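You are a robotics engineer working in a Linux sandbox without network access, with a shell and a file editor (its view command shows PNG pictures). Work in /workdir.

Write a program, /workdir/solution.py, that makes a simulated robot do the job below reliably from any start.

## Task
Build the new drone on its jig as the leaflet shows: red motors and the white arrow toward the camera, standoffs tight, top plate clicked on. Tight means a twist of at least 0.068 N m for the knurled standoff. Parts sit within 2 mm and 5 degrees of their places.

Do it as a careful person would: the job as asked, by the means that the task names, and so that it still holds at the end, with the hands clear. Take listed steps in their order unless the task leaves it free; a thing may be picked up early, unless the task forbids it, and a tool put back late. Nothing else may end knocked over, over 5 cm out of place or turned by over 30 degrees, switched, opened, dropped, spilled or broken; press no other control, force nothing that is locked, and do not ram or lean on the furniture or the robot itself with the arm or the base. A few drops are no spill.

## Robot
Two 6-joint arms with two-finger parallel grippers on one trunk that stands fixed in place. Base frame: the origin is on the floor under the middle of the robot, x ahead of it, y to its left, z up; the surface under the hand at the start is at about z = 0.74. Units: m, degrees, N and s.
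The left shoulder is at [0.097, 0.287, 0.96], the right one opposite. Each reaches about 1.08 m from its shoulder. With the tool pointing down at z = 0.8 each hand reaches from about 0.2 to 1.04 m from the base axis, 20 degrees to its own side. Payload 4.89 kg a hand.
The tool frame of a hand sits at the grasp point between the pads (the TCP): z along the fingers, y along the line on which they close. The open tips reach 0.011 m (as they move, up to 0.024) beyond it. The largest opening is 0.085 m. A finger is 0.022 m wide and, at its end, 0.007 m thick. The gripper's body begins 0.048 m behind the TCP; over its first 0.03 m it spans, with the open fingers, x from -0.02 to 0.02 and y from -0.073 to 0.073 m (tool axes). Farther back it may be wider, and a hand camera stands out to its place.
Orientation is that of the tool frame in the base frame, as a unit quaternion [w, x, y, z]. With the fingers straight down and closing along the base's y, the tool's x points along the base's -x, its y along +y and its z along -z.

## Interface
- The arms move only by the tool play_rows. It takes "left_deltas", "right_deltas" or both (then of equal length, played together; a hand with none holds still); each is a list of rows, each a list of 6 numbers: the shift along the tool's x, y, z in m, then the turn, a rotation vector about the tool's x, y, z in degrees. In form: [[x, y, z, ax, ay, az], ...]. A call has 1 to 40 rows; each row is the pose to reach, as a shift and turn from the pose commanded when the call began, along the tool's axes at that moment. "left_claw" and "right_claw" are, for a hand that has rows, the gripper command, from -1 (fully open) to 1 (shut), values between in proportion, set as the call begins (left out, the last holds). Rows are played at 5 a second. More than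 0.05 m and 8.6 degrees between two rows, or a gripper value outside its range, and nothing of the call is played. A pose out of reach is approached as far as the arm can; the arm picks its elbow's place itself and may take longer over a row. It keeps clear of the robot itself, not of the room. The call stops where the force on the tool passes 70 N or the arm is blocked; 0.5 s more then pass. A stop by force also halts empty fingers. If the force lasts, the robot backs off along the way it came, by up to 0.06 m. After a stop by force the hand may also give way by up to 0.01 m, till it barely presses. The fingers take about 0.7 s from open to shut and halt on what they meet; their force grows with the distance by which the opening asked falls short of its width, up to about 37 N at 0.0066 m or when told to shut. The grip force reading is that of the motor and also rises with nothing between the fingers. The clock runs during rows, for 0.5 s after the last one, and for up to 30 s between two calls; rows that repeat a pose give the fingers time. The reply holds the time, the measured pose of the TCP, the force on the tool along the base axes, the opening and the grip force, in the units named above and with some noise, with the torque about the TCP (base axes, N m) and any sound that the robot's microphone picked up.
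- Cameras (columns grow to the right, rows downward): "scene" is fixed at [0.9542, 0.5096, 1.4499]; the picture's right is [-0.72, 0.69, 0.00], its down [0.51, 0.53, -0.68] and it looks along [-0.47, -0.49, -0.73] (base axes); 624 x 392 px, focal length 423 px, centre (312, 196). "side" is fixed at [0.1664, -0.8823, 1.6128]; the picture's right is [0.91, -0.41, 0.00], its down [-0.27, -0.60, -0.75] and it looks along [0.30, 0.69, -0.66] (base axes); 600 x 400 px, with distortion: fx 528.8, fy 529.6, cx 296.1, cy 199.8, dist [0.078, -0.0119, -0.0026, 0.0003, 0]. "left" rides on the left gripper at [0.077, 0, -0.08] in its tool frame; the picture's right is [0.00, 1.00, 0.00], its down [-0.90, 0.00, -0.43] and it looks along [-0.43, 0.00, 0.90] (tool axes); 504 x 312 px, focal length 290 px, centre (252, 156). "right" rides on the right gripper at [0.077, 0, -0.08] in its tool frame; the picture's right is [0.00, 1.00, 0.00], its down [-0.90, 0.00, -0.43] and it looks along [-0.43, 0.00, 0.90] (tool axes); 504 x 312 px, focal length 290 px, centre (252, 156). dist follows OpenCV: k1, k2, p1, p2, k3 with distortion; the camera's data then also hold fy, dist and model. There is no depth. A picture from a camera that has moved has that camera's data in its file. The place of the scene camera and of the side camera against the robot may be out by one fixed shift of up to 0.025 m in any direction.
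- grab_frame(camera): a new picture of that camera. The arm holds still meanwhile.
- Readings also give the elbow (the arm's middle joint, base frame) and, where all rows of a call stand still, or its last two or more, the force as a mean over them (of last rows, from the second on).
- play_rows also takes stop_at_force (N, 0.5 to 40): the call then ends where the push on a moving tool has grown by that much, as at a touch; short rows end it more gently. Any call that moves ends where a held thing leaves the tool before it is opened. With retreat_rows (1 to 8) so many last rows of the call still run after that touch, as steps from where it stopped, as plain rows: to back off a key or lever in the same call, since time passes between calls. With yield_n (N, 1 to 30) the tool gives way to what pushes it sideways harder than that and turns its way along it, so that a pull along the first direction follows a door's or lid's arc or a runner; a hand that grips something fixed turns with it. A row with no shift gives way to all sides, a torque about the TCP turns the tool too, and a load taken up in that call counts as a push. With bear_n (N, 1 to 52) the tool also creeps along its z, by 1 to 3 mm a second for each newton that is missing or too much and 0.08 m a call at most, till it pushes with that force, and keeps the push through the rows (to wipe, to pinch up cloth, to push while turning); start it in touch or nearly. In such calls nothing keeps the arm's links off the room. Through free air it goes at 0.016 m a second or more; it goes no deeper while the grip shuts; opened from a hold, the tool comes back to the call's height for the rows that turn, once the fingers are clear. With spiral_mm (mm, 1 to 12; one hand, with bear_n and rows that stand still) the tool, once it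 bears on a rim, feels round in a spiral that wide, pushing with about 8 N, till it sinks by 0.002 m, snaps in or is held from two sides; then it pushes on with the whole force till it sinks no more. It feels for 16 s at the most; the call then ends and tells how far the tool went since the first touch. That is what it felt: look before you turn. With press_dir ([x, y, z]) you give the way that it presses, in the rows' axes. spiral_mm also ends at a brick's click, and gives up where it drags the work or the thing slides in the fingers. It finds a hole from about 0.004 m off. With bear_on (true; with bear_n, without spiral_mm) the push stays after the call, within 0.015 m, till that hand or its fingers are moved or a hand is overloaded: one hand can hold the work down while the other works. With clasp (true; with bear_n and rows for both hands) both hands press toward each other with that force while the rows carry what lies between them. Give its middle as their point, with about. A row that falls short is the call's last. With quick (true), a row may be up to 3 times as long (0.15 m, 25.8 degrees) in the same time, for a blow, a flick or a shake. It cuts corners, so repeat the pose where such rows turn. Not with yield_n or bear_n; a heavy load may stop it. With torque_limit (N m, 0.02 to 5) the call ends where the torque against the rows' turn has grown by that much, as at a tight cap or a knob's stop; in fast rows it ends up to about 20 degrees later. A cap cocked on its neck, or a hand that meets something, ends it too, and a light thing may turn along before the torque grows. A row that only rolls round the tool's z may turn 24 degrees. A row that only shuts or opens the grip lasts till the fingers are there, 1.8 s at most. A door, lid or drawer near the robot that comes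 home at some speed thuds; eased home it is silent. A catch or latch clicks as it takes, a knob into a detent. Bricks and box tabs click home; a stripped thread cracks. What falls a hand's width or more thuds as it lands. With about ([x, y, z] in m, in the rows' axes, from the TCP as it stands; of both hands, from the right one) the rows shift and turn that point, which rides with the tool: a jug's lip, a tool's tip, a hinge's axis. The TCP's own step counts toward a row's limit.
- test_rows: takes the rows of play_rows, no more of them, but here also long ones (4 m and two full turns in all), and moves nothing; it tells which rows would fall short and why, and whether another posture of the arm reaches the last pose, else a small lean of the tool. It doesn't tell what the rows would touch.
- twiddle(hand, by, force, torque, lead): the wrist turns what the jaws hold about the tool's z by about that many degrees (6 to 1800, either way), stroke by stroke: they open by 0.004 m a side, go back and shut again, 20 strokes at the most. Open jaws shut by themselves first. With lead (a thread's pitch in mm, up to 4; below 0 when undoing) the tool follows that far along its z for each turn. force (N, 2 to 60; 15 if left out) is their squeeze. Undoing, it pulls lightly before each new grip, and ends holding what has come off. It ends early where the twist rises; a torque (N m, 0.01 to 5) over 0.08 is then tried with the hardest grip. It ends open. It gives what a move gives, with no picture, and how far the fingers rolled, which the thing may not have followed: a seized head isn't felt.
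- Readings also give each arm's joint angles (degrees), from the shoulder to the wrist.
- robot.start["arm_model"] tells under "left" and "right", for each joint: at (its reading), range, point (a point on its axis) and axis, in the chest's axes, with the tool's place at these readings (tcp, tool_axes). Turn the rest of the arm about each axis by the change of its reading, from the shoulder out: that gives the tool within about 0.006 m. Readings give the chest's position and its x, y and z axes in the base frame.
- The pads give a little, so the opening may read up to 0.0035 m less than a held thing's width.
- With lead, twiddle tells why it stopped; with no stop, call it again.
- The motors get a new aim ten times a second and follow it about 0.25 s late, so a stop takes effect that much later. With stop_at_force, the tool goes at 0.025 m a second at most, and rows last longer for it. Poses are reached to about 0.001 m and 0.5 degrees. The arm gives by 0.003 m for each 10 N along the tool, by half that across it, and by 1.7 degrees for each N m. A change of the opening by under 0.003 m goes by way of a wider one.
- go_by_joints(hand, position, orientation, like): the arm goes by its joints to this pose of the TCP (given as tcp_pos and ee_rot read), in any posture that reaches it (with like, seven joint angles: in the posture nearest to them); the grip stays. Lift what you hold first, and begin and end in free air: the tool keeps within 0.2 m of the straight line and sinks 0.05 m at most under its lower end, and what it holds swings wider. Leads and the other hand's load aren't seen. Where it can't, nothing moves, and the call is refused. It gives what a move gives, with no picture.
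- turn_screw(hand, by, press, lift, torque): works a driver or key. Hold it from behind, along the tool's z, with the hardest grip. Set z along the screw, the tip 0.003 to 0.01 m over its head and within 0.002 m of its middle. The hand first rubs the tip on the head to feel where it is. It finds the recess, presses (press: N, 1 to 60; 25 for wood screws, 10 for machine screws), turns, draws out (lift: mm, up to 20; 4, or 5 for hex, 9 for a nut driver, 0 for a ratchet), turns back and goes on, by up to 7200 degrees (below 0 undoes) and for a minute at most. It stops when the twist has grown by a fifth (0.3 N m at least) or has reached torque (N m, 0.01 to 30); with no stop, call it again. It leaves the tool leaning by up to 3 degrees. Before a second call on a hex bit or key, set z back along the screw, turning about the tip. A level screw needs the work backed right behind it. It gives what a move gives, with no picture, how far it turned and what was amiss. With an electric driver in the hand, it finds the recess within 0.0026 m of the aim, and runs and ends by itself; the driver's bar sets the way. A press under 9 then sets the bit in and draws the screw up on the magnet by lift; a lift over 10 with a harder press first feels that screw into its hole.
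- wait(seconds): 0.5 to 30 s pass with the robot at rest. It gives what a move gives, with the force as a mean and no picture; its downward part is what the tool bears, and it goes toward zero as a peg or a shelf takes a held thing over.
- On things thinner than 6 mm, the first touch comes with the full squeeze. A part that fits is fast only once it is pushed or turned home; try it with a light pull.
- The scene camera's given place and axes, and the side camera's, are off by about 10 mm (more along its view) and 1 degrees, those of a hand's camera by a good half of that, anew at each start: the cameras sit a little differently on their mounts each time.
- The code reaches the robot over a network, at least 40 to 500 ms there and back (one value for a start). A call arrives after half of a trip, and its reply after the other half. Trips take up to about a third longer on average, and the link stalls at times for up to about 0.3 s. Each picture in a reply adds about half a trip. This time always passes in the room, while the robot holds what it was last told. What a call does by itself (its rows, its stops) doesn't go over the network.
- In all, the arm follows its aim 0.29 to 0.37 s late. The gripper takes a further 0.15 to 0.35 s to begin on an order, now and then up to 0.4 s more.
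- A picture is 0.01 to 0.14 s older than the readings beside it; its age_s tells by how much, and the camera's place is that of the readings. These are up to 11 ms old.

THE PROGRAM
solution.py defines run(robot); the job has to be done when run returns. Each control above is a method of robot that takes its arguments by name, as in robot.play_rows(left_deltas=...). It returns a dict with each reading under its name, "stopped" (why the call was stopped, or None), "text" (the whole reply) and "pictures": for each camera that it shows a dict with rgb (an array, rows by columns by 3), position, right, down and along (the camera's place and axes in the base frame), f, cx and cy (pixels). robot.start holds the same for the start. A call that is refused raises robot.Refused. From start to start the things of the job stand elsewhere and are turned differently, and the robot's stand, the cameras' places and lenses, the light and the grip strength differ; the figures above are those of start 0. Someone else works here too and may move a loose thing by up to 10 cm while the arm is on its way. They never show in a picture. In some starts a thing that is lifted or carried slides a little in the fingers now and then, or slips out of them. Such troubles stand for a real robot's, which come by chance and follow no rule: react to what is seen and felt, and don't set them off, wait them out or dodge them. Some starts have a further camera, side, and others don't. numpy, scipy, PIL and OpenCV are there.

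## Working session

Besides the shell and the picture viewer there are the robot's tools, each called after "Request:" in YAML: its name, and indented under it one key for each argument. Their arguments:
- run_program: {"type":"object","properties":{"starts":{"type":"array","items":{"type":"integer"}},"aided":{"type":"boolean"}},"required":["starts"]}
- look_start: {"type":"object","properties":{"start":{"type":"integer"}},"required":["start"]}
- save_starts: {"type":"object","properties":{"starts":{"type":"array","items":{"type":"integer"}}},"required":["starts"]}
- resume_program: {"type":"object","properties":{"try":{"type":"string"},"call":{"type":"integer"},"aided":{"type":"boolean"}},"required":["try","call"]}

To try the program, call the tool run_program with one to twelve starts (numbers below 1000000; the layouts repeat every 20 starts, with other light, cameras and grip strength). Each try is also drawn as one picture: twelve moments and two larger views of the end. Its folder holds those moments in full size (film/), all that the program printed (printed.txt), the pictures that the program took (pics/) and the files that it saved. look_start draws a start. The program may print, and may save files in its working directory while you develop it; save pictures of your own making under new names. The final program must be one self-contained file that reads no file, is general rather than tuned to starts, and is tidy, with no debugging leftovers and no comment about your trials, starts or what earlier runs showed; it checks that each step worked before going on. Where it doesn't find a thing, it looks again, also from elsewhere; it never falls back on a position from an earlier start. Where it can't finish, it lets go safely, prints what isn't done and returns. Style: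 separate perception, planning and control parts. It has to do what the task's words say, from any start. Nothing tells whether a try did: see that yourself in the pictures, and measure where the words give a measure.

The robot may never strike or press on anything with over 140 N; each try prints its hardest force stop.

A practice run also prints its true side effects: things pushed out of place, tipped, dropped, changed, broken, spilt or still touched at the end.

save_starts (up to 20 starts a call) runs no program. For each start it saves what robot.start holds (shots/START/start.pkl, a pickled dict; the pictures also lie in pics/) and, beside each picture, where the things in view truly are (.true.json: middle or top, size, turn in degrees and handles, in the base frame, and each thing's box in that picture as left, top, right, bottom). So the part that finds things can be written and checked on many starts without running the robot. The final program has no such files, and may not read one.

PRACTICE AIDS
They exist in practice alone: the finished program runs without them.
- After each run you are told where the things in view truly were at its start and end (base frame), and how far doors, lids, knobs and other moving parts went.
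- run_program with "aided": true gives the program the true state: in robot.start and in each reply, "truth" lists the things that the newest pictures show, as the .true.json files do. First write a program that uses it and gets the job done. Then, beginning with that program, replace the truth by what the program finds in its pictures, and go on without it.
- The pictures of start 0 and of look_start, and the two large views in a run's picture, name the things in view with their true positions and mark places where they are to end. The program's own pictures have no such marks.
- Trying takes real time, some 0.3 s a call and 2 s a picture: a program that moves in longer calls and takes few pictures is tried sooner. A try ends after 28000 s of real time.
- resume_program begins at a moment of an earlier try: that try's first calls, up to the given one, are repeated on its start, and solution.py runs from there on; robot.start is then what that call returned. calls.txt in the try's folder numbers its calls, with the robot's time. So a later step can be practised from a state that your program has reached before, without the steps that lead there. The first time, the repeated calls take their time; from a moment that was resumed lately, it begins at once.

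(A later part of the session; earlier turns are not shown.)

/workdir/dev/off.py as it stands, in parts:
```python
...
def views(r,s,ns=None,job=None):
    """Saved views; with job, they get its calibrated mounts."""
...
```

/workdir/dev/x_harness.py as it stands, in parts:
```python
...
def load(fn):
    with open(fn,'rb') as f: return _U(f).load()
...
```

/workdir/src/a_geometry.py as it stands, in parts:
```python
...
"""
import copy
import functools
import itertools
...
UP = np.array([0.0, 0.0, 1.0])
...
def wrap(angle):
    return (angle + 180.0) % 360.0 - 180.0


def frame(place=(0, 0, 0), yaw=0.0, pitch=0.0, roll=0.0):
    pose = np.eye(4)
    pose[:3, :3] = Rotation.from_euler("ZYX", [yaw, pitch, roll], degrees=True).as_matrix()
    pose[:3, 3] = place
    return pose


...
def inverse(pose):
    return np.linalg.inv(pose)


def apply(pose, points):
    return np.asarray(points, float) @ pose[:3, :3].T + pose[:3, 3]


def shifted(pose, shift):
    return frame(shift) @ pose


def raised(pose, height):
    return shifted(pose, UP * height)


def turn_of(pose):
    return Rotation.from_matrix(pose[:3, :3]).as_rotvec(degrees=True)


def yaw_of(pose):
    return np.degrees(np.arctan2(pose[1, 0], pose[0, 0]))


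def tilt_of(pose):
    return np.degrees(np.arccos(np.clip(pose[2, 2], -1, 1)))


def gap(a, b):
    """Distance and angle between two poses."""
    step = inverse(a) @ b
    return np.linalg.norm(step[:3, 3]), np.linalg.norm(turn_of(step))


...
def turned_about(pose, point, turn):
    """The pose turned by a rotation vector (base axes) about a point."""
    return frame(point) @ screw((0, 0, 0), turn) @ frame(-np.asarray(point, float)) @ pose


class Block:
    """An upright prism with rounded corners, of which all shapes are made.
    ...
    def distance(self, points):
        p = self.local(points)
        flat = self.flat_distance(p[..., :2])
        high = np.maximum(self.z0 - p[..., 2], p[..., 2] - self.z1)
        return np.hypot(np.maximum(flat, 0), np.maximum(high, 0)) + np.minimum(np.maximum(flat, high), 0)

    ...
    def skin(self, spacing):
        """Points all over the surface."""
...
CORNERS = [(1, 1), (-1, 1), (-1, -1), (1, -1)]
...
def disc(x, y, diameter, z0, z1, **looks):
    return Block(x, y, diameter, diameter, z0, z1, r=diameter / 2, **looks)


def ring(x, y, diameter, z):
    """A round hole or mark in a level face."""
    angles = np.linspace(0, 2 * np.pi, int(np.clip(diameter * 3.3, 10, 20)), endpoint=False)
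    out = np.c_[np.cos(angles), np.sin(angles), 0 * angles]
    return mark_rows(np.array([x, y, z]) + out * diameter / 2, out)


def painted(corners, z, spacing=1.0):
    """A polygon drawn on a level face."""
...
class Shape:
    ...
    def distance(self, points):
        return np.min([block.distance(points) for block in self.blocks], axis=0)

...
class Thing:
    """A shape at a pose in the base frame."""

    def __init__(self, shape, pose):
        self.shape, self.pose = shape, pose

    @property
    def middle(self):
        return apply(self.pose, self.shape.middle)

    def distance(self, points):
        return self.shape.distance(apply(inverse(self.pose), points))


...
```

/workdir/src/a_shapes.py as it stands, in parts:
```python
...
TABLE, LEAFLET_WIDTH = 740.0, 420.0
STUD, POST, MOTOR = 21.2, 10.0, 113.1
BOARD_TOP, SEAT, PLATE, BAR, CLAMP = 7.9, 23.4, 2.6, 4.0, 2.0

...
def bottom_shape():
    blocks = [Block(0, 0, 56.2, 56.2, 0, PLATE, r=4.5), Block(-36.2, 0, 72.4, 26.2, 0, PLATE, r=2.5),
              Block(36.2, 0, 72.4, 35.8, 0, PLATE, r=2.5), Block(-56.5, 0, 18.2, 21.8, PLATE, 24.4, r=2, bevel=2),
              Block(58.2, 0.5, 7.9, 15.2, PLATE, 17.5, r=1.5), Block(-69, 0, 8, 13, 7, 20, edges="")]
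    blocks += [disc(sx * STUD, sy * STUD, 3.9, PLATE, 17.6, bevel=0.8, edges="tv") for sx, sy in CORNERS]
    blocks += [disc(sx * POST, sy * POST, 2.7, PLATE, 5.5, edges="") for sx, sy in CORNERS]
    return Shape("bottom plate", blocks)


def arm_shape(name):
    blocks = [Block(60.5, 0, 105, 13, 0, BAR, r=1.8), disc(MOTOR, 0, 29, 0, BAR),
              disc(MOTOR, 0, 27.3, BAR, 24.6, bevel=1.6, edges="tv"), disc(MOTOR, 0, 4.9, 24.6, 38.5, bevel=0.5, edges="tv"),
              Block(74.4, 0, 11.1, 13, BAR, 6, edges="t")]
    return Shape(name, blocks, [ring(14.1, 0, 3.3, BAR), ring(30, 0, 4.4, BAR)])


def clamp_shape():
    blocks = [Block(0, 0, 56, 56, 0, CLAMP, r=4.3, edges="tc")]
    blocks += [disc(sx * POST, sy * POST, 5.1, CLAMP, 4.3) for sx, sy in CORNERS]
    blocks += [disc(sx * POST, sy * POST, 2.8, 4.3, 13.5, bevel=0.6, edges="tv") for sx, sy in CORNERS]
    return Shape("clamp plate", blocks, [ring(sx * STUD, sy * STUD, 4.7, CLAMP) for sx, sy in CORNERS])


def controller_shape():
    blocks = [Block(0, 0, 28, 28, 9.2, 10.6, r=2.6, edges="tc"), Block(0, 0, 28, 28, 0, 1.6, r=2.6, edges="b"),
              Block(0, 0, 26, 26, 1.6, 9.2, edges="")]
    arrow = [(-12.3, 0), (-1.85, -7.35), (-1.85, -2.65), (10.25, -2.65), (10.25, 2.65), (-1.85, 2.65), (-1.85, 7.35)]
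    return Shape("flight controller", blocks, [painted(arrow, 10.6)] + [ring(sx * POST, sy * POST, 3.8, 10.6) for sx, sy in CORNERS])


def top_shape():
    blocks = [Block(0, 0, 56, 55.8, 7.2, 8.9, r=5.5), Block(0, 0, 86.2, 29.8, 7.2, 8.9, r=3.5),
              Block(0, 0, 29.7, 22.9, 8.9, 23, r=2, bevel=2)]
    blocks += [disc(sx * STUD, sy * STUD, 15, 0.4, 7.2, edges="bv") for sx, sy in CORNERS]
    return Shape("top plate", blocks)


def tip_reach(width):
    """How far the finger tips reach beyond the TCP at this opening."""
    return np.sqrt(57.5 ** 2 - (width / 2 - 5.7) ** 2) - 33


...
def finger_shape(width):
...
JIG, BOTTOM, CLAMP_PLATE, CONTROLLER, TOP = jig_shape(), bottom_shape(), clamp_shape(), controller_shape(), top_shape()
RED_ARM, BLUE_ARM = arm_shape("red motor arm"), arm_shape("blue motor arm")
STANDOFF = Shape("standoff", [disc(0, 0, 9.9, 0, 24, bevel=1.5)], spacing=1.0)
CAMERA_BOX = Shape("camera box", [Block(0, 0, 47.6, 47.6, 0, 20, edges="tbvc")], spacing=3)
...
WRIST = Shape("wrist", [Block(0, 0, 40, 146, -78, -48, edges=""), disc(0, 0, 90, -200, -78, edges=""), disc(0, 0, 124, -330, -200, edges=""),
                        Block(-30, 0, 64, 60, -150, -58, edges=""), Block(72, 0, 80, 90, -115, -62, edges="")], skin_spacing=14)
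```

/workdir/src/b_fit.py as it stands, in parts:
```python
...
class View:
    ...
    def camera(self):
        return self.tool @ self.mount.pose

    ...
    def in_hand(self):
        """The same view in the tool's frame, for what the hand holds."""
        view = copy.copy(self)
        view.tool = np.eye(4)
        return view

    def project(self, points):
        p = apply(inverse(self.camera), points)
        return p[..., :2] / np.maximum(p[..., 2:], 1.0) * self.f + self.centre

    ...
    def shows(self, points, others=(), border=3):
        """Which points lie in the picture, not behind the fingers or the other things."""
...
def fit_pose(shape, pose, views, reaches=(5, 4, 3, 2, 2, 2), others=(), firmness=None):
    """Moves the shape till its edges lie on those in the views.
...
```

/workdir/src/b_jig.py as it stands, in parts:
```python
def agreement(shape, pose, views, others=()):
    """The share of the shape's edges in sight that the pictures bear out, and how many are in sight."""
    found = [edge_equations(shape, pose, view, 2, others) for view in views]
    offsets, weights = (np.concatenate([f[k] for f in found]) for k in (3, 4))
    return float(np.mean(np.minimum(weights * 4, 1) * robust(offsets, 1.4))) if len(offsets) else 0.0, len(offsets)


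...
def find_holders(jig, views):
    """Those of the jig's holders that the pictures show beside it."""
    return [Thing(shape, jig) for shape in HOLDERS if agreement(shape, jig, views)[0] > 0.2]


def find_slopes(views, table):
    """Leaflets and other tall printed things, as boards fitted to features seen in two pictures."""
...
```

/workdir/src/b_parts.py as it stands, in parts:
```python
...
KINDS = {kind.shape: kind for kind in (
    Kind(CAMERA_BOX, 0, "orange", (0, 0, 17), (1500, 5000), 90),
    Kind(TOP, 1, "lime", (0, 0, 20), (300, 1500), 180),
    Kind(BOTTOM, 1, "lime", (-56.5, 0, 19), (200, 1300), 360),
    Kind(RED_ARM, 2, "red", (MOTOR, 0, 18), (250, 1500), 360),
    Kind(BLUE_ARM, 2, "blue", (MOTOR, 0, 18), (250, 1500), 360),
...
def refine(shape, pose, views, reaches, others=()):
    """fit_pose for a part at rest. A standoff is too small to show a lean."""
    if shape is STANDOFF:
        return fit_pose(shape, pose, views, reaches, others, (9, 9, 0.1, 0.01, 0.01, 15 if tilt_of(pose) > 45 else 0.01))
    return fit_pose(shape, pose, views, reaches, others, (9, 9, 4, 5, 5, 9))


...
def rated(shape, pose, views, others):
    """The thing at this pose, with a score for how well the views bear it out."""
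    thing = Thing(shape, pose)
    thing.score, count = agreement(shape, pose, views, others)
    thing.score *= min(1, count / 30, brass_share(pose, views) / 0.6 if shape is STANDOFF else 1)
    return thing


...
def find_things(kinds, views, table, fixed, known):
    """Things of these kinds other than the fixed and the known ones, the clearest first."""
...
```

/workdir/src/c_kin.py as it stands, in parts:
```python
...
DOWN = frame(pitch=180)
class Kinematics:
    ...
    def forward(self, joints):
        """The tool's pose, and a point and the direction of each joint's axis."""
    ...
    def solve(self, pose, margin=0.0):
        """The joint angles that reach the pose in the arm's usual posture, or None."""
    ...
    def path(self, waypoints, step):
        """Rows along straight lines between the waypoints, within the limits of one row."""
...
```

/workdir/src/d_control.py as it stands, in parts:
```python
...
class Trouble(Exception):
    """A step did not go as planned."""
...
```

View /workdir/v/a.png

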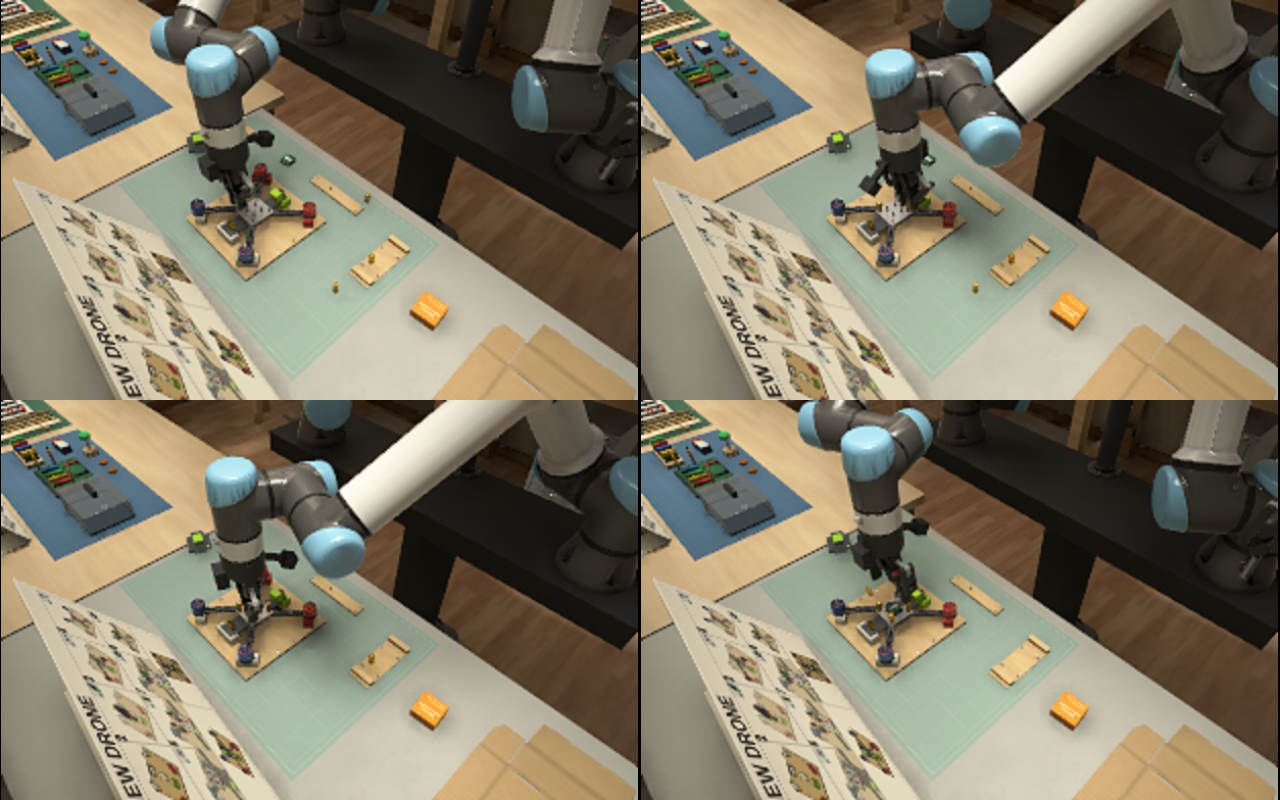

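View /workdir/v/b.png

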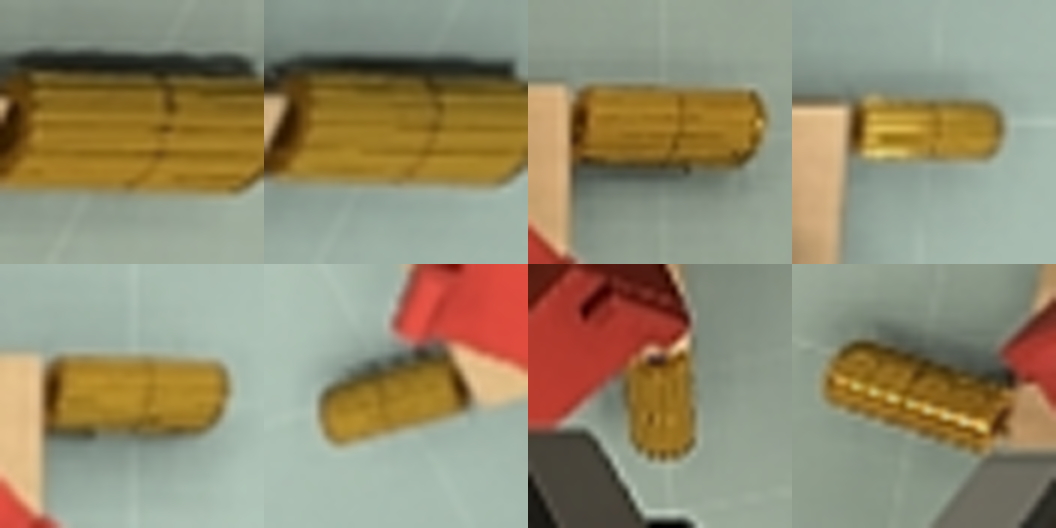

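```bash
cd /workdir; python3 - <<'EOF'
import re
p='src/a_shapes.py'; s=open(p).read()
def rep(a,b):
    global s
    assert a in s,a
    s=s.replace(a,b)
rep("STUD, POST, MOTOR = 21.2, 10.0, 113.1","STUD, POST, MOTOR, STUD_HOLE = 21.1, 10.0, 112.6, 29.9")
rep("BOARD_TOP, SEAT, PLATE, BAR, CLAMP = 7.9, 23.4, 2.6, 4.0, 2.0","BOARD_TOP, SEAT, PLATE, BAR, CLAMP = 7.9, 23.4, 2.6, 4.4, 2.6")
rep("Block(-56.5, 0, 18.2, 21.8, PLATE, 24.4, r=2, bevel=2)","Block(-56.5, 0, 17.2, 21.4, PLATE, 24.2, r=1.4, bevel=1.4)")
rep("Block(58.2, 0.5, 7.9, 15.2, PLATE, 17.5, r=1.5)","Block(58.2, 0.6, 8.2, 15.2, PLATE, 18, r=1.5)")
rep("Block(36.2, 0, 72.4, 35.8,","Block(36.2, 0, 72.4, 36.2,")
rep("""Block(60.5, 0, 105, 13, 0, BAR, r=1.8), disc(MOTOR, 0, 29, 0, BAR),
              disc(MOTOR, 0, 27.3, BAR, 24.6, bevel=1.6, edges="tv"), disc(MOTOR, 0, 4.9, 24.6, 38.5, bevel=0.5, edges="tv"),
              Block(74.4, 0, 11.1, 13, BAR, 6, edges="t")]""","""Block(60.5, 0, 104.4, 13, 0, BAR, r=1.8), disc(MOTOR, 0, 28.7, 0, BAR),
              disc(MOTOR, 0, 27.6, BAR, 25, bevel=2.4, edges="tv"), disc(MOTOR, 0, 4.9, 25, 38.9, bevel=0.5, edges="tv"),
              Block(74.3, 0, 11.2, 13, BAR, 6.3, edges="t")]""")
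rep("[ring(14.1, 0, 3.3, BAR), ring(30, 0, 4.4, BAR)]","[ring(13.9, 0, 3.0, BAR), ring(STUD_HOLE, 0, 4.6, BAR)]")
rep("5.1, CLAMP, 4.3)","5.3, CLAMP, 4.9)"); rep("2.8, 4.3, 13.5, bevel","3.0, 4.9, 14.8, bevel"); rep("STUD, 4.7, CLAMP)","STUD, 4.85, CLAMP)")
rep("""Block(0, 0, 28, 28, 9.2, 10.6, r=2.6, edges="tc"), Block(0, 0, 28, 28, 0, 1.6, r=2.6, edges="b"),
              Block(0, 0, 26, 26, 1.6, 9.2, edges="")]""","""Block(0, 0, 27.7, 27.7, 9.4, 10.9, r=2.1, edges="tc"), Block(0, 0, 27.7, 27.7, 0, 1.6, r=2.1, edges="b"),
              Block(0, 0, 26, 26, 1.6, 9.4, edges="")]""")
rep("[(-12.3, 0), (-1.85, -7.35), (-1.85, -2.65), (10.25, -2.65), (10.25, 2.65), (-1.85, 2.65), (-1.85, 7.35)]","[(-12.2, 0), (-1.7, -7.4), (-1.7, -2.65), (10.3, -2.65), (10.3, 2.65), (-1.7, 2.65), (-1.7, 7.4)]")
rep("painted(arrow, 10.6)] + [ring(sx * POST, sy * POST, 3.8, 10.6)","painted(arrow, 10.9)] + [ring(sx * POST, sy * POST, 3.8, 10.9)")
rep("""Block(0, 0, 56, 55.8, 7.2, 8.9, r=5.5), Block(0, 0, 86.2, 29.8, 7.2, 8.9, r=3.5),
              Block(0, 0, 29.7, 22.9, 8.9, 23, r=2, bevel=2)]""","""Block(0, 0, 55.8, 55.8, 7.2, 9, r=5.2), Block(0, 0, 86, 29.9, 7.2, 9, r=3.5),
              Block(0, 0, 28.8, 23.2, 9, 23, r=1.4, bevel=1.4)]""")
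rep("STUD, 15, 0.4, 7.2","STUD, 14, 0.4, 7.2")
rep("disc(0, 0, 9.9, 0, 24, bevel=1.5)","disc(0, 0, 9.8, 0, 23.6, bevel=1.4)")
rep("Block(72, 0, 80, 90, -115, -62","Block(69, 0, 74, 66, -115, -62")
open(p,'w').write(s)
EOF
cat > src/b_scene.py <<'EOF'


def lies(thing):
    return thing.shape is STANDOFF and tilt_of(thing.pose) > 45


def end_brightness(pose, end, view, others):
    """How bright the middle of one end of a lying standoff is beside its flank, or None where it is hidden."""
    middle = apply(pose, [(x, y, end) for x in (-1.5, -0.5, 0.5) for y in (-1, 0, 1)])
    flank = apply(pose, [(-4.4, y, z) for y in (-2, 0, 2) for z in range(4, 21, 2)])
    if not view.shows(np.vstack([middle, flank]), others).all():
        return None
    middle, flank = (np.round(view.project(points)).astype(int) for points in (middle, flank))
    return np.median(view.rgb[middle[:, 1], middle[:, 0], 0]) / max(1.0, np.median(view.rgb[flank[:, 1], flank[:, 0], 0]))


class Load(Thing):
    """A part in the fingers, with its pose in the tool's frame.

    One picture says little about depth and lean. These are taken from the moment of gripping,
    and changed only where a later picture shows that the part has slid.
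    """

    def __init__(self, shape, pose, view, width):
        super().__init__(shape, pose)
        self.width, self.pivot = width, UP * (tip_reach(width) - 5)
        self.pin(view.in_hand())
        self.unpinned = self.unpin(self.pose, view.in_hand())

    def pin(self, view):
        firmness = (3, 1, 0.03, 0.05, 0.05, 0.01 if self.shape is STANDOFF else 2)
        self.pose = fit_pose(self.shape, self.pose, [view], (5, 4, 3, 2, 2), firmness=firmness)
        self.score = agreement(self.shape, self.pose, [view])[0]

    def unpin(self, pose, view):
        return fit_pose(self.shape, pose, [view], (5, 4, 3, 2, 2), firmness=(3, 1, 3, 0.3, 3, 0.3))

    def follow(self, view):
        view, before = view.in_hand(), self.score
        now = self.unpin(self.unpinned, view)
        if agreement(self.shape, now, [view])[0] < 0.8 * before:
            starts = [shifted(turned_about(self.unpinned, self.pivot, (0, lean, 0)), (x, 0, z))
                      for x in (-4, 0, 4) for z in (0, 4, 8) for lean in (-16, -8, 0, 8, 16)]
            now = max([now] + [self.unpin(start, view) for start in starts], key=lambda pose: agreement(self.shape, pose, [view])[0])
        slide = now @ inverse(self.unpinned)
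        if abs((apply(slide, self.pivot) - self.pivot)[2]) > 1.2 or np.linalg.norm(turn_of(slide)) > 2.5:
            self.pose, self.unpinned = slide @ self.pose, now
        self.pin(view)


class Scene:
    """What stands where: the jig and its fixed company, the loose parts, and the parts built in."""

    def __init__(self, jig, views):
        self.jig, self.table = jig, jig[2, 3]
        self.fixed = [Thing(JIG, jig)] + find_holders(jig, views) + find_slopes(views, self.table)
        self.loose, self.built, self.last_seen = [], [], {}

    def things(self, *but):
        return [thing for thing in self.fixed + self.loose + self.built if thing not in but]

    def missing(self, shape):
        return KINDS[shape].count - sum(thing.shape is shape for thing in self.loose + self.built)

    def over_the_jig(self, thing):
        return np.abs(apply(inverse(self.jig), thing.middle)[:2]).max() < JIG.blocks[0].half[0]

    def add_found(self, shapes, views):
        """Searches the views for things of these shapes, and keeps as many as are missing."""
        for thing in find_things([KINDS[shape] for shape in shapes], views, self.table, self.fixed + self.built, self.loose + self.built):
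            if thing.shape is CAMERA_BOX:
                self.fixed.append(thing)
            elif self.missing(thing.shape) > 0:
                self.loose.append(thing)

    def measure(self, thing, views):
        """Corrects a loose thing's pose from close views. Returns whether it is there; if not, it is sought in them."""
        others = self.things(thing)
        seen = rated(thing.shape, refine(thing.shape, thing.pose, views, (8, 5, 3, 2, 2, 2), others), views, others)
        self.last_seen[thing.shape] = thing.middle
        if seen.score < 0.6:
            found = find_things([KINDS[thing.shape]], views, self.table, self.fixed + self.built, [t for t in others if t not in self.fixed])
            if seen.score < 0.45 or (found and found[0].score > seen.score + 0.1):
                self.loose.remove(thing)
                self.loose += found[:1]
                return False
        thing.pose = seen.pose
        return True

    def track_frame(self, views):
        """Corrects the pose of the plates that carry the other parts; they have some play in the jig."""
        for plate in self.built:
            if plate.shape in (BOTTOM, CLAMP_PLATE):
                others = self.things(plate)
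                pose = fit_pose(plate.shape, plate.pose, views, (3, 2, 2), others, (0.3, 0.3, 0.3, 0.05, 0.05, 0.3))
                score, count = agreement(plate.shape, pose, views, others)
                if score > 0.5 and count > 100:
                    plate.pose = pose
EOF
cat > src/c_plan.py <<'EOF'


class Grip:
    """A way to hold a shape: where the finger tips are on it, the tool's yaw and pitch, and the width there."""

    def __init__(self, tips, yaw, width, pitch=0.0, cost=0.0):
        self.pose = frame(tips, yaw, pitch) @ DOWN @ frame((0, 0, -tip_reach(width)))
        self.width, self.cost = width, cost


def slanted_grip(yaw, slant):
    """Takes a lying standoff with the corner of the pads, so that the hand can also stand it up."""
    corner = np.array([3.7, 0, 4 + 22 * np.sin(np.radians(slant))])
    return Grip(corner - apply(frame(pitch=-slant), (11, 0, 0)), yaw, 9.9, slant if yaw else -slant)


# The grips with which a part is built in leave its holes in sight of the camera. The others only serve to shift it.
ARM_GRIPS = [Grip((MOTOR - 5, 0, 8), 0, 27.6)]
GRIPS = {BOTTOM: [Grip((-56.5, 0, 9.5), 180, 21.8)], RED_ARM: ARM_GRIPS, BLUE_ARM: ARM_GRIPS,
         CLAMP_PLATE: [Grip((0, 0, 5.5), yaw, 31.1) for yaw in range(45, 360, 90)],
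         STANDOFF: [Grip((0, 0, 14.5), yaw, 9.9) for yaw in range(0, 360, 20)],
         CONTROLLER: [Grip((0, 0, 2.5), yaw, 28) for yaw in range(0, 360, 90)],
         TOP: [Grip((0, 0, 11), yaw, 24) for yaw in (0, 180)]}
SPARE_ARM_GRIPS = [Grip((MOTOR, 0, 8), yaw, 27.6, cost=1) for yaw in range(30, 360, 30)]
SPARE_GRIPS = {BOTTOM: [Grip((-56.5, 0, 9.5), 0, 21.8, cost=1)], RED_ARM: SPARE_ARM_GRIPS, BLUE_ARM: SPARE_ARM_GRIPS,
               TOP: [Grip((0, 0, 11), yaw, 30, cost=1) for yaw in (90, 270)]}
RAISING_GRIPS = [slanted_grip(0, 40), slanted_grip(180, 57)]
LYING_GRIPS = [Grip((3.4, 0, z), yaw, 9.9, 90 if yaw else -90, abs(z - 12) / 8) for z in (12, 6, 18, 0, 24) for yaw in (0, 180)]
SPREAD = 9.0


class Step:
    """A step of the leaflet.

    The part goes to a place given in the frame of the plate that carries it, turned by any multiple
    of period. key is the point of it that has to be aimed, and entry the height from which
    that point can meet something. It is home at less than home over the place, under this push.
    """

    def __init__(self, shape, base, place, period, entry, push, key=(0, 0, 0), home=1.5):
        self.shape, self.base, self.place, self.period = shape, base, place, period
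        self.entry, self.push, self.key, self.home = entry, push, np.array(key, float), home

    def goals(self, scene):
        base = next((thing.pose for thing in scene.built if thing.shape is self.base), scene.jig)
        origin = frame((*base[:2, 3], scene.table), yaw_of(base))
        return [origin @ self.place @ frame(yaw=yaw) for yaw in range(0, 360, self.period)]

    def error(self, scene, pose):
        """How far a part at this pose is from its place: sideways and upward at its key point, and by what angle."""
        goal = min(self.goals(scene), key=lambda goal: gap(goal, pose)[1])
        miss = apply(pose, self.key) - apply(goal, self.key)
        return np.hypot(*miss[:2]), miss[2], tilt_of(pose) if self.shape is STANDOFF else gap(goal, pose)[1]


STEPS = ([Step(BOTTOM, JIG, frame((0, 0, 24)), 360, 8, 4)]
         + [Step(shape, BOTTOM, frame((0, 0, 27), yaw), 360, 15, 3, key=(STUD_HOLE, 0, 0), home=2.5)
            for shape, yaw in ((RED_ARM, 135), (RED_ARM, -135), (BLUE_ARM, 45), (BLUE_ARM, -45))]
         + [Step(CLAMP_PLATE, BOTTOM, frame((0, 0, 31)), 90, 11, 5)]
         + [Step(STANDOFF, BOTTOM, frame((sx * STUD, sy * STUD, 33.5)), 20, 10, 5, home=4.2) for sx, sy in CORNERS]
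         + [Step(CONTROLLER, CLAMP_PLATE, frame((0, 0, 35.5)), 360, 12, 5), Step(TOP, BOTTOM, frame((0, 0, 51.5)), 180, 8, 6)])


def distance_between(one, two):
    """The least distance between two things; only roughly where it is more than 25."""
    far = np.linalg.norm(one.middle - two.middle) - one.shape.radius - two.shape.radius
    least = max(far, 25)
    for a, b in ((one, two), (two, one)) if far < 25 else ():
        points = apply(inverse(b.pose) @ a.pose, a.shape.skin)
        points = points[b.shape.bounds.distance(points) < least]
        if len(points):
            least = min(least, b.shape.distance(points).min())
    return least


def hand_things(tool, opening):
    return [Thing(finger_shape(round(opening)), tool), Thing(WRIST, tool)]


def clearance(moving, things):
    return min(distance_between(a, b) for a in moving for b in things)


def lowest(things):
    return min(apply(thing.pose, thing.shape.skin)[:, 2].min() for thing in things)


def room(tool, opening, things, table):
    """How near the hand comes to the things on its way down to this pose. The wrist needs more than the fingers."""
    fingers, wrist = hand_things(tool, opening)
    if lowest([fingers]) < table + 0.3 or lowest([wrist]) < table + 10:
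        return -1.0
    return min(min(clearance([fingers], things), clearance([wrist], things) - 8)
               for back in (0, 20, 45) for fingers, wrist in [hand_things(tool @ frame((0, 0, -back)), opening)])


def reaches(arm, tool, scene, margin=8):
    """Whether the arm gets to the pose with its joints clear of the table and the things."""
    joints = arm.solve(tool, margin)
    if joints is None:
        return False
    points = arm.forward(joints)[1][2:5]
    return points[:, 2].min() > scene.table + 110 and all(thing.distance(points).min() > 90 for thing in scene.fixed)


Move = collections.namedtuple("Move", "hand thing grip goal")


def best_move(scene, hands, things, grips, goals, ignore=()):
    """The best way to take one of the things to one of the goals (or just to grip it, with a goal of None), or None."""
    known = {}

    def once(function, pose, *key):
        key = (np.round(pose, 1).tobytes(), *key)
        if key not in known:
            known[key] = function()
        return known[key]

    def tools(move):
        return [pose @ move.grip.pose for pose in (move.thing.pose, move.goal) if pose is not None]

    def effort(move):
        yaws = [yaw_of(DOWN)] + [yaw_of(tool) for tool in tools(move)]
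        across = abs(move.thing.middle[1] - move.hand.arm.points[0, 1])
        return move.grip.cost + np.abs(wrap(np.diff(yaws))) @ (1 / 120, 1 / 200)[:len(yaws) - 1] + across / 300 + move.thing.trouble[move.grip]

    def space(move):
        others = scene.things(move.thing, *ignore)
        for tool in tools(move):
            if not once(lambda: all(reaches(move.hand.arm, raised(tool, z), scene) for z in (0, 50)), tool, move.hand):
                return -1.0
        return min(once(lambda: room(tool, move.grip.width + SPREAD, others, scene.table), tool, move.thing) for tool in tools(move))

    best, best_space = None, 1.0
    moves = [move for move in map(Move._make, itertools.product(hands, things, grips, goals)) if move.thing.trouble[move.grip] < 3]
    for move in sorted(moves, key=effort):
        if space(move) > best_space + 0.5:
            best, best_space = move, space(move)
            if best_space > 6:
                break
    return best


def free_places(scene, thing, lean, height):
    """Poses on the mat in which a thing, leaning by this angle, has plenty of space round it; the handiest first."""
    origin, cell = apply(scene.jig, (-400, -500, 0))[:2], 4.0

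    def cells(points):
        return np.clip((points[..., :2] - origin) / cell, 0, 249).astype(int)

    vacant = np.ones((250, 250), np.uint8)
    for other in scene.things(thing):
        vacant[tuple(cells(apply(other.pose, other.shape.skin)).T)] = 0
    field = cv2.distanceTransform(cv2.erode(vacant, np.ones((3, 3))), cv2.DIST_L2, 5) * cell
    spots = apply(scene.jig, [(x, y, height) for x in range(-200, 101, 15) for y in range(-270, 271, 15)])
    found = []
    for yaw in range(0, 360, 30):
        pose = frame(yaw=yaw, pitch=lean)
        pose = shifted(pose, -apply(pose, thing.shape.middle) * (1, 1, 0))
        outline = apply(pose, thing.shape.skin[::5])
        space = field[tuple(cells(spots[:, None] + outline).T)].min(0)
        inside = (np.abs(apply(inverse(scene.jig), spots[:, None] + outline)[..., :2] + (45, 0)) < (185, 295)).all((1, 2))
        way = np.linalg.norm(spots - thing.middle, axis=1) / 25 + abs(wrap(yaw - yaw_of(thing.pose))) / 60
        found += [(way[k] - min(space[k], 36), shifted(pose, spots[k])) for k in np.flatnonzero(inside & (space > 10))]
    return [pose for _, pose in sorted(found, key=lambda entry: entry[0])]


def plan_shift(scene, hands, thing, step):
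    """A move that puts the thing on a free place from which it can be built in, or stood up. None if there is none."""
    if not lies(thing):
        ways = [(GRIPS[thing.shape] + SPARE_GRIPS.get(thing.shape, []), 0, 0)]
    else:
        ways = [(RAISING_GRIPS, 7, 0.6)] * thing.ends_known + [(LYING_GRIPS, 90, 4.9)]
    for grips, lean, height in ways:
        first = best_move(scene, hands, [thing], grips, [None])
        for goal in free_places(scene, thing, lean, height)[:150] if first else ():
            move = best_move(scene, [first.hand], [thing], [first.grip], [goal])
            there = Thing(thing.shape, goal if lean == 90 else frame(goal[:3, 3], yaw_of(goal)))
            if lean == 90:
                ends = [there, Thing(STANDOFF, other_way_round(goal))]
                handy = move and all(best_move(scene, hands, [end], RAISING_GRIPS, [None], [thing]) for end in ends)
            else:
                handy = move and best_move(scene, hands, [there], GRIPS[thing.shape], step.goals(scene), [thing] + scene.fixed[:1] * 0)
            if handy:
                return move
    return None


def other_way_round(pose):
    """A standoff's pose with its ends changed."""
    return pose @ frame((0, 0, 2 * STANDOFF.middle[2]), roll=180)


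def plan_route(arm, start, goal, opening, load, scene):
    """Waypoints from start to goal, as low as is safe; load is a thing in the tool's frame, or None."""
    def at(pose, z):
        return raised(pose, max(0.0, z - pose[2, 3]))

    def spare(pose):
        moving = hand_things(pose, opening) + ([Thing(load.shape, pose @ load.pose)] if load else [])
        return min(clearance(moving, things), lowest(moving) - scene.table - 36)

    things, hub, base = scene.things(), apply(scene.jig, (-80, 0, 0)), min(start[2, 3], goal[2, 3])
    for by_hub, z in itertools.product((False, True), base + np.array([0, 15, 30, 50, 80, 120, 180])):
        turning = [at(shifted(pose, np.r_[hub[:2] - pose[:2, 3], 0]), z) for pose in (start, goal)] if by_hub else []
        waypoints = [at(start, z)] + turning + [at(goal, z)]
        if all(arm.solve(pose, -1) is not None for pose in waypoints):
            needed = min(12, spare(waypoints[0]) - 1, spare(waypoints[-1]) - 1)
            if needed > 6 and all(spare(pose) > needed for pose in arm.path(waypoints, 15)):
                return waypoints + [goal]
    raise Trouble("there is no free way for the hand")
EOF
sed -i 's/ + scene.fixed\[:1\] \* 0)/)/' src/c_plan.py
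python3 - <<'EOF'
p='/workdir/src/a_geometry.py'; s=open(p).read()
s=s.replace("import copy\n","import collections\nimport copy\n")
s=s.replace('''    """A shape at a pose in the base frame."""

    def __init__(self, shape, pose):
        self.shape, self.pose = shape, pose
''','''    """A shape at a pose in the base frame. trouble counts, for each grip, how often it failed on this thing."""

    def __init__(self, shape, pose):
        self.shape, self.pose = shape, pose
        self.trouble, self.ends_known = collections.Counter(), False
''')
open(p,'w').write(s)
EOF
```

```text
(no output)
```

```bash
cd /workdir; grep -h -i 'heard' runs/01[2-6]*/log.txt | cut -c1-260 | head; grep -h 'left the tool' runs/01*/log.txt | cut -c1-300 | head -3; tail -30 runs/016_start0/log.txt | grep -v grab | cut -c1-200 | head -20
```

```text
  #478 1026s r rows15 {'stop_at_force': 3} [645.7  -0.2 826.5] F [1.1, 0.4, -1.8] w24.0 g37 stopped in row 13 (right): TOUCH  heard: snap
  #79 162s l rows10  [418.4 229.8 814.3] F [-0.1, 1.2, 0.3] w0.0 g30 stopped in row 1 (left hand): the held thing left the tool; the commanded pose is now the measured one 
<run_path>.Trouble: the left hand stopped on its way: stopped in row 1 (left hand): the held thing left the tool; the commanded pose is now the measured one
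bear 16 [0.51 1.14 0.58][ 0.34 -0.1   0.26] 
inhand [-0.5   0.16 35.49][ 179.84   -0.04 -179.84] 0.59 free [-0.68  0.11 35.62][ 179.97   -0.67 -179.76] 0.67
  #484 1032s r rows5 {'bear_n': 24} [646.    0.1 826.3] F [-3.9, -1.2, 24.1] w24.0 g37  
bear 24 [0.6  1.13 0.49][ 0.28 -0.1   0.26] 
inhand [-0.51  0.16 35.49][ 179.82   -0.04 -179.84] 0.59 free [-0.68  0.11 35.63][ 179.97   -0.7  -179.82] 0.68
  #486 1034s r rows5 {'bear_n': 32} [646.2   0.3 826.2] F [-6.4, -2.2, 31.5] w24.0 g37  
bear 32 [0.95 1.26 0.39][ 0.3  -0.33  0.15] 
inhand [-0.54  0.19 35.49][ 179.69   -0.04 -179.84] 0.56 free [-0.57  0.12 35.52][ 179.94   -0.93 -179.98] 0.67
  #488 1036s r rows5 {'bear_n': 40} [646.5   0.5 823.8] F [-4.9, -3.8, 40.3] w24.0 g37  
bear 40 [ 1.56  1.5  -2.  ][ 0.42 -0.79  0.14] 
inhand [-1.5  -0.5  35.48][ 179.51   -0.02 -179.84] 0.46 free [-0.13  0.12 33.27][ 179.94   -1.3  -179.85] 0.68
  #490 1038s r rows6 {'stop_at_force': 5} [646.5   0.5 823.9] F [-3.4, -0.6, 27.6] w24.0 g37  
pull [ 2.45  0.88 -1.89][ 0.61 -0.7   0.25]
  #491 1040s r rows5  [646.5   0.5 823.8] F [-3.5, -0.5, 27.6] w24.0 g37  
  #492 1042s r rows2 {'claw': 0.27} [646.4   0.4 823.5] F [-1.0, 0.5, 1.7] w30.6 g0  
  #493 1043s r rows5  [646.   -0.2 849.6] F [0.0, 0.3, -0.2] w30.6 g0  
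  #494 1045s r rows3 {'claw': -1.0} [663.4 -49.8 860.1] F [0.6, 0.4, 0.2] w85.3 g0  
  #496 1047s r rows4 {'claw': -1.0} [662.7  50.1 859.7] F [0.0, -0.3, 0.4] w85.3 g0  
  #498 1049s r rows3 {'claw': -1.0} [647.7   0.4 860.1] F [-0.4, -0.4, 0.5] w85.3 g0  
look top plate [648.42  -0.06 788.34][ 0.61 -0.66  0.04] -> [646.43   0.39 790.69][ 0.04  0.27 -0.3 ] [0.65, 0.65, 0.62]
```

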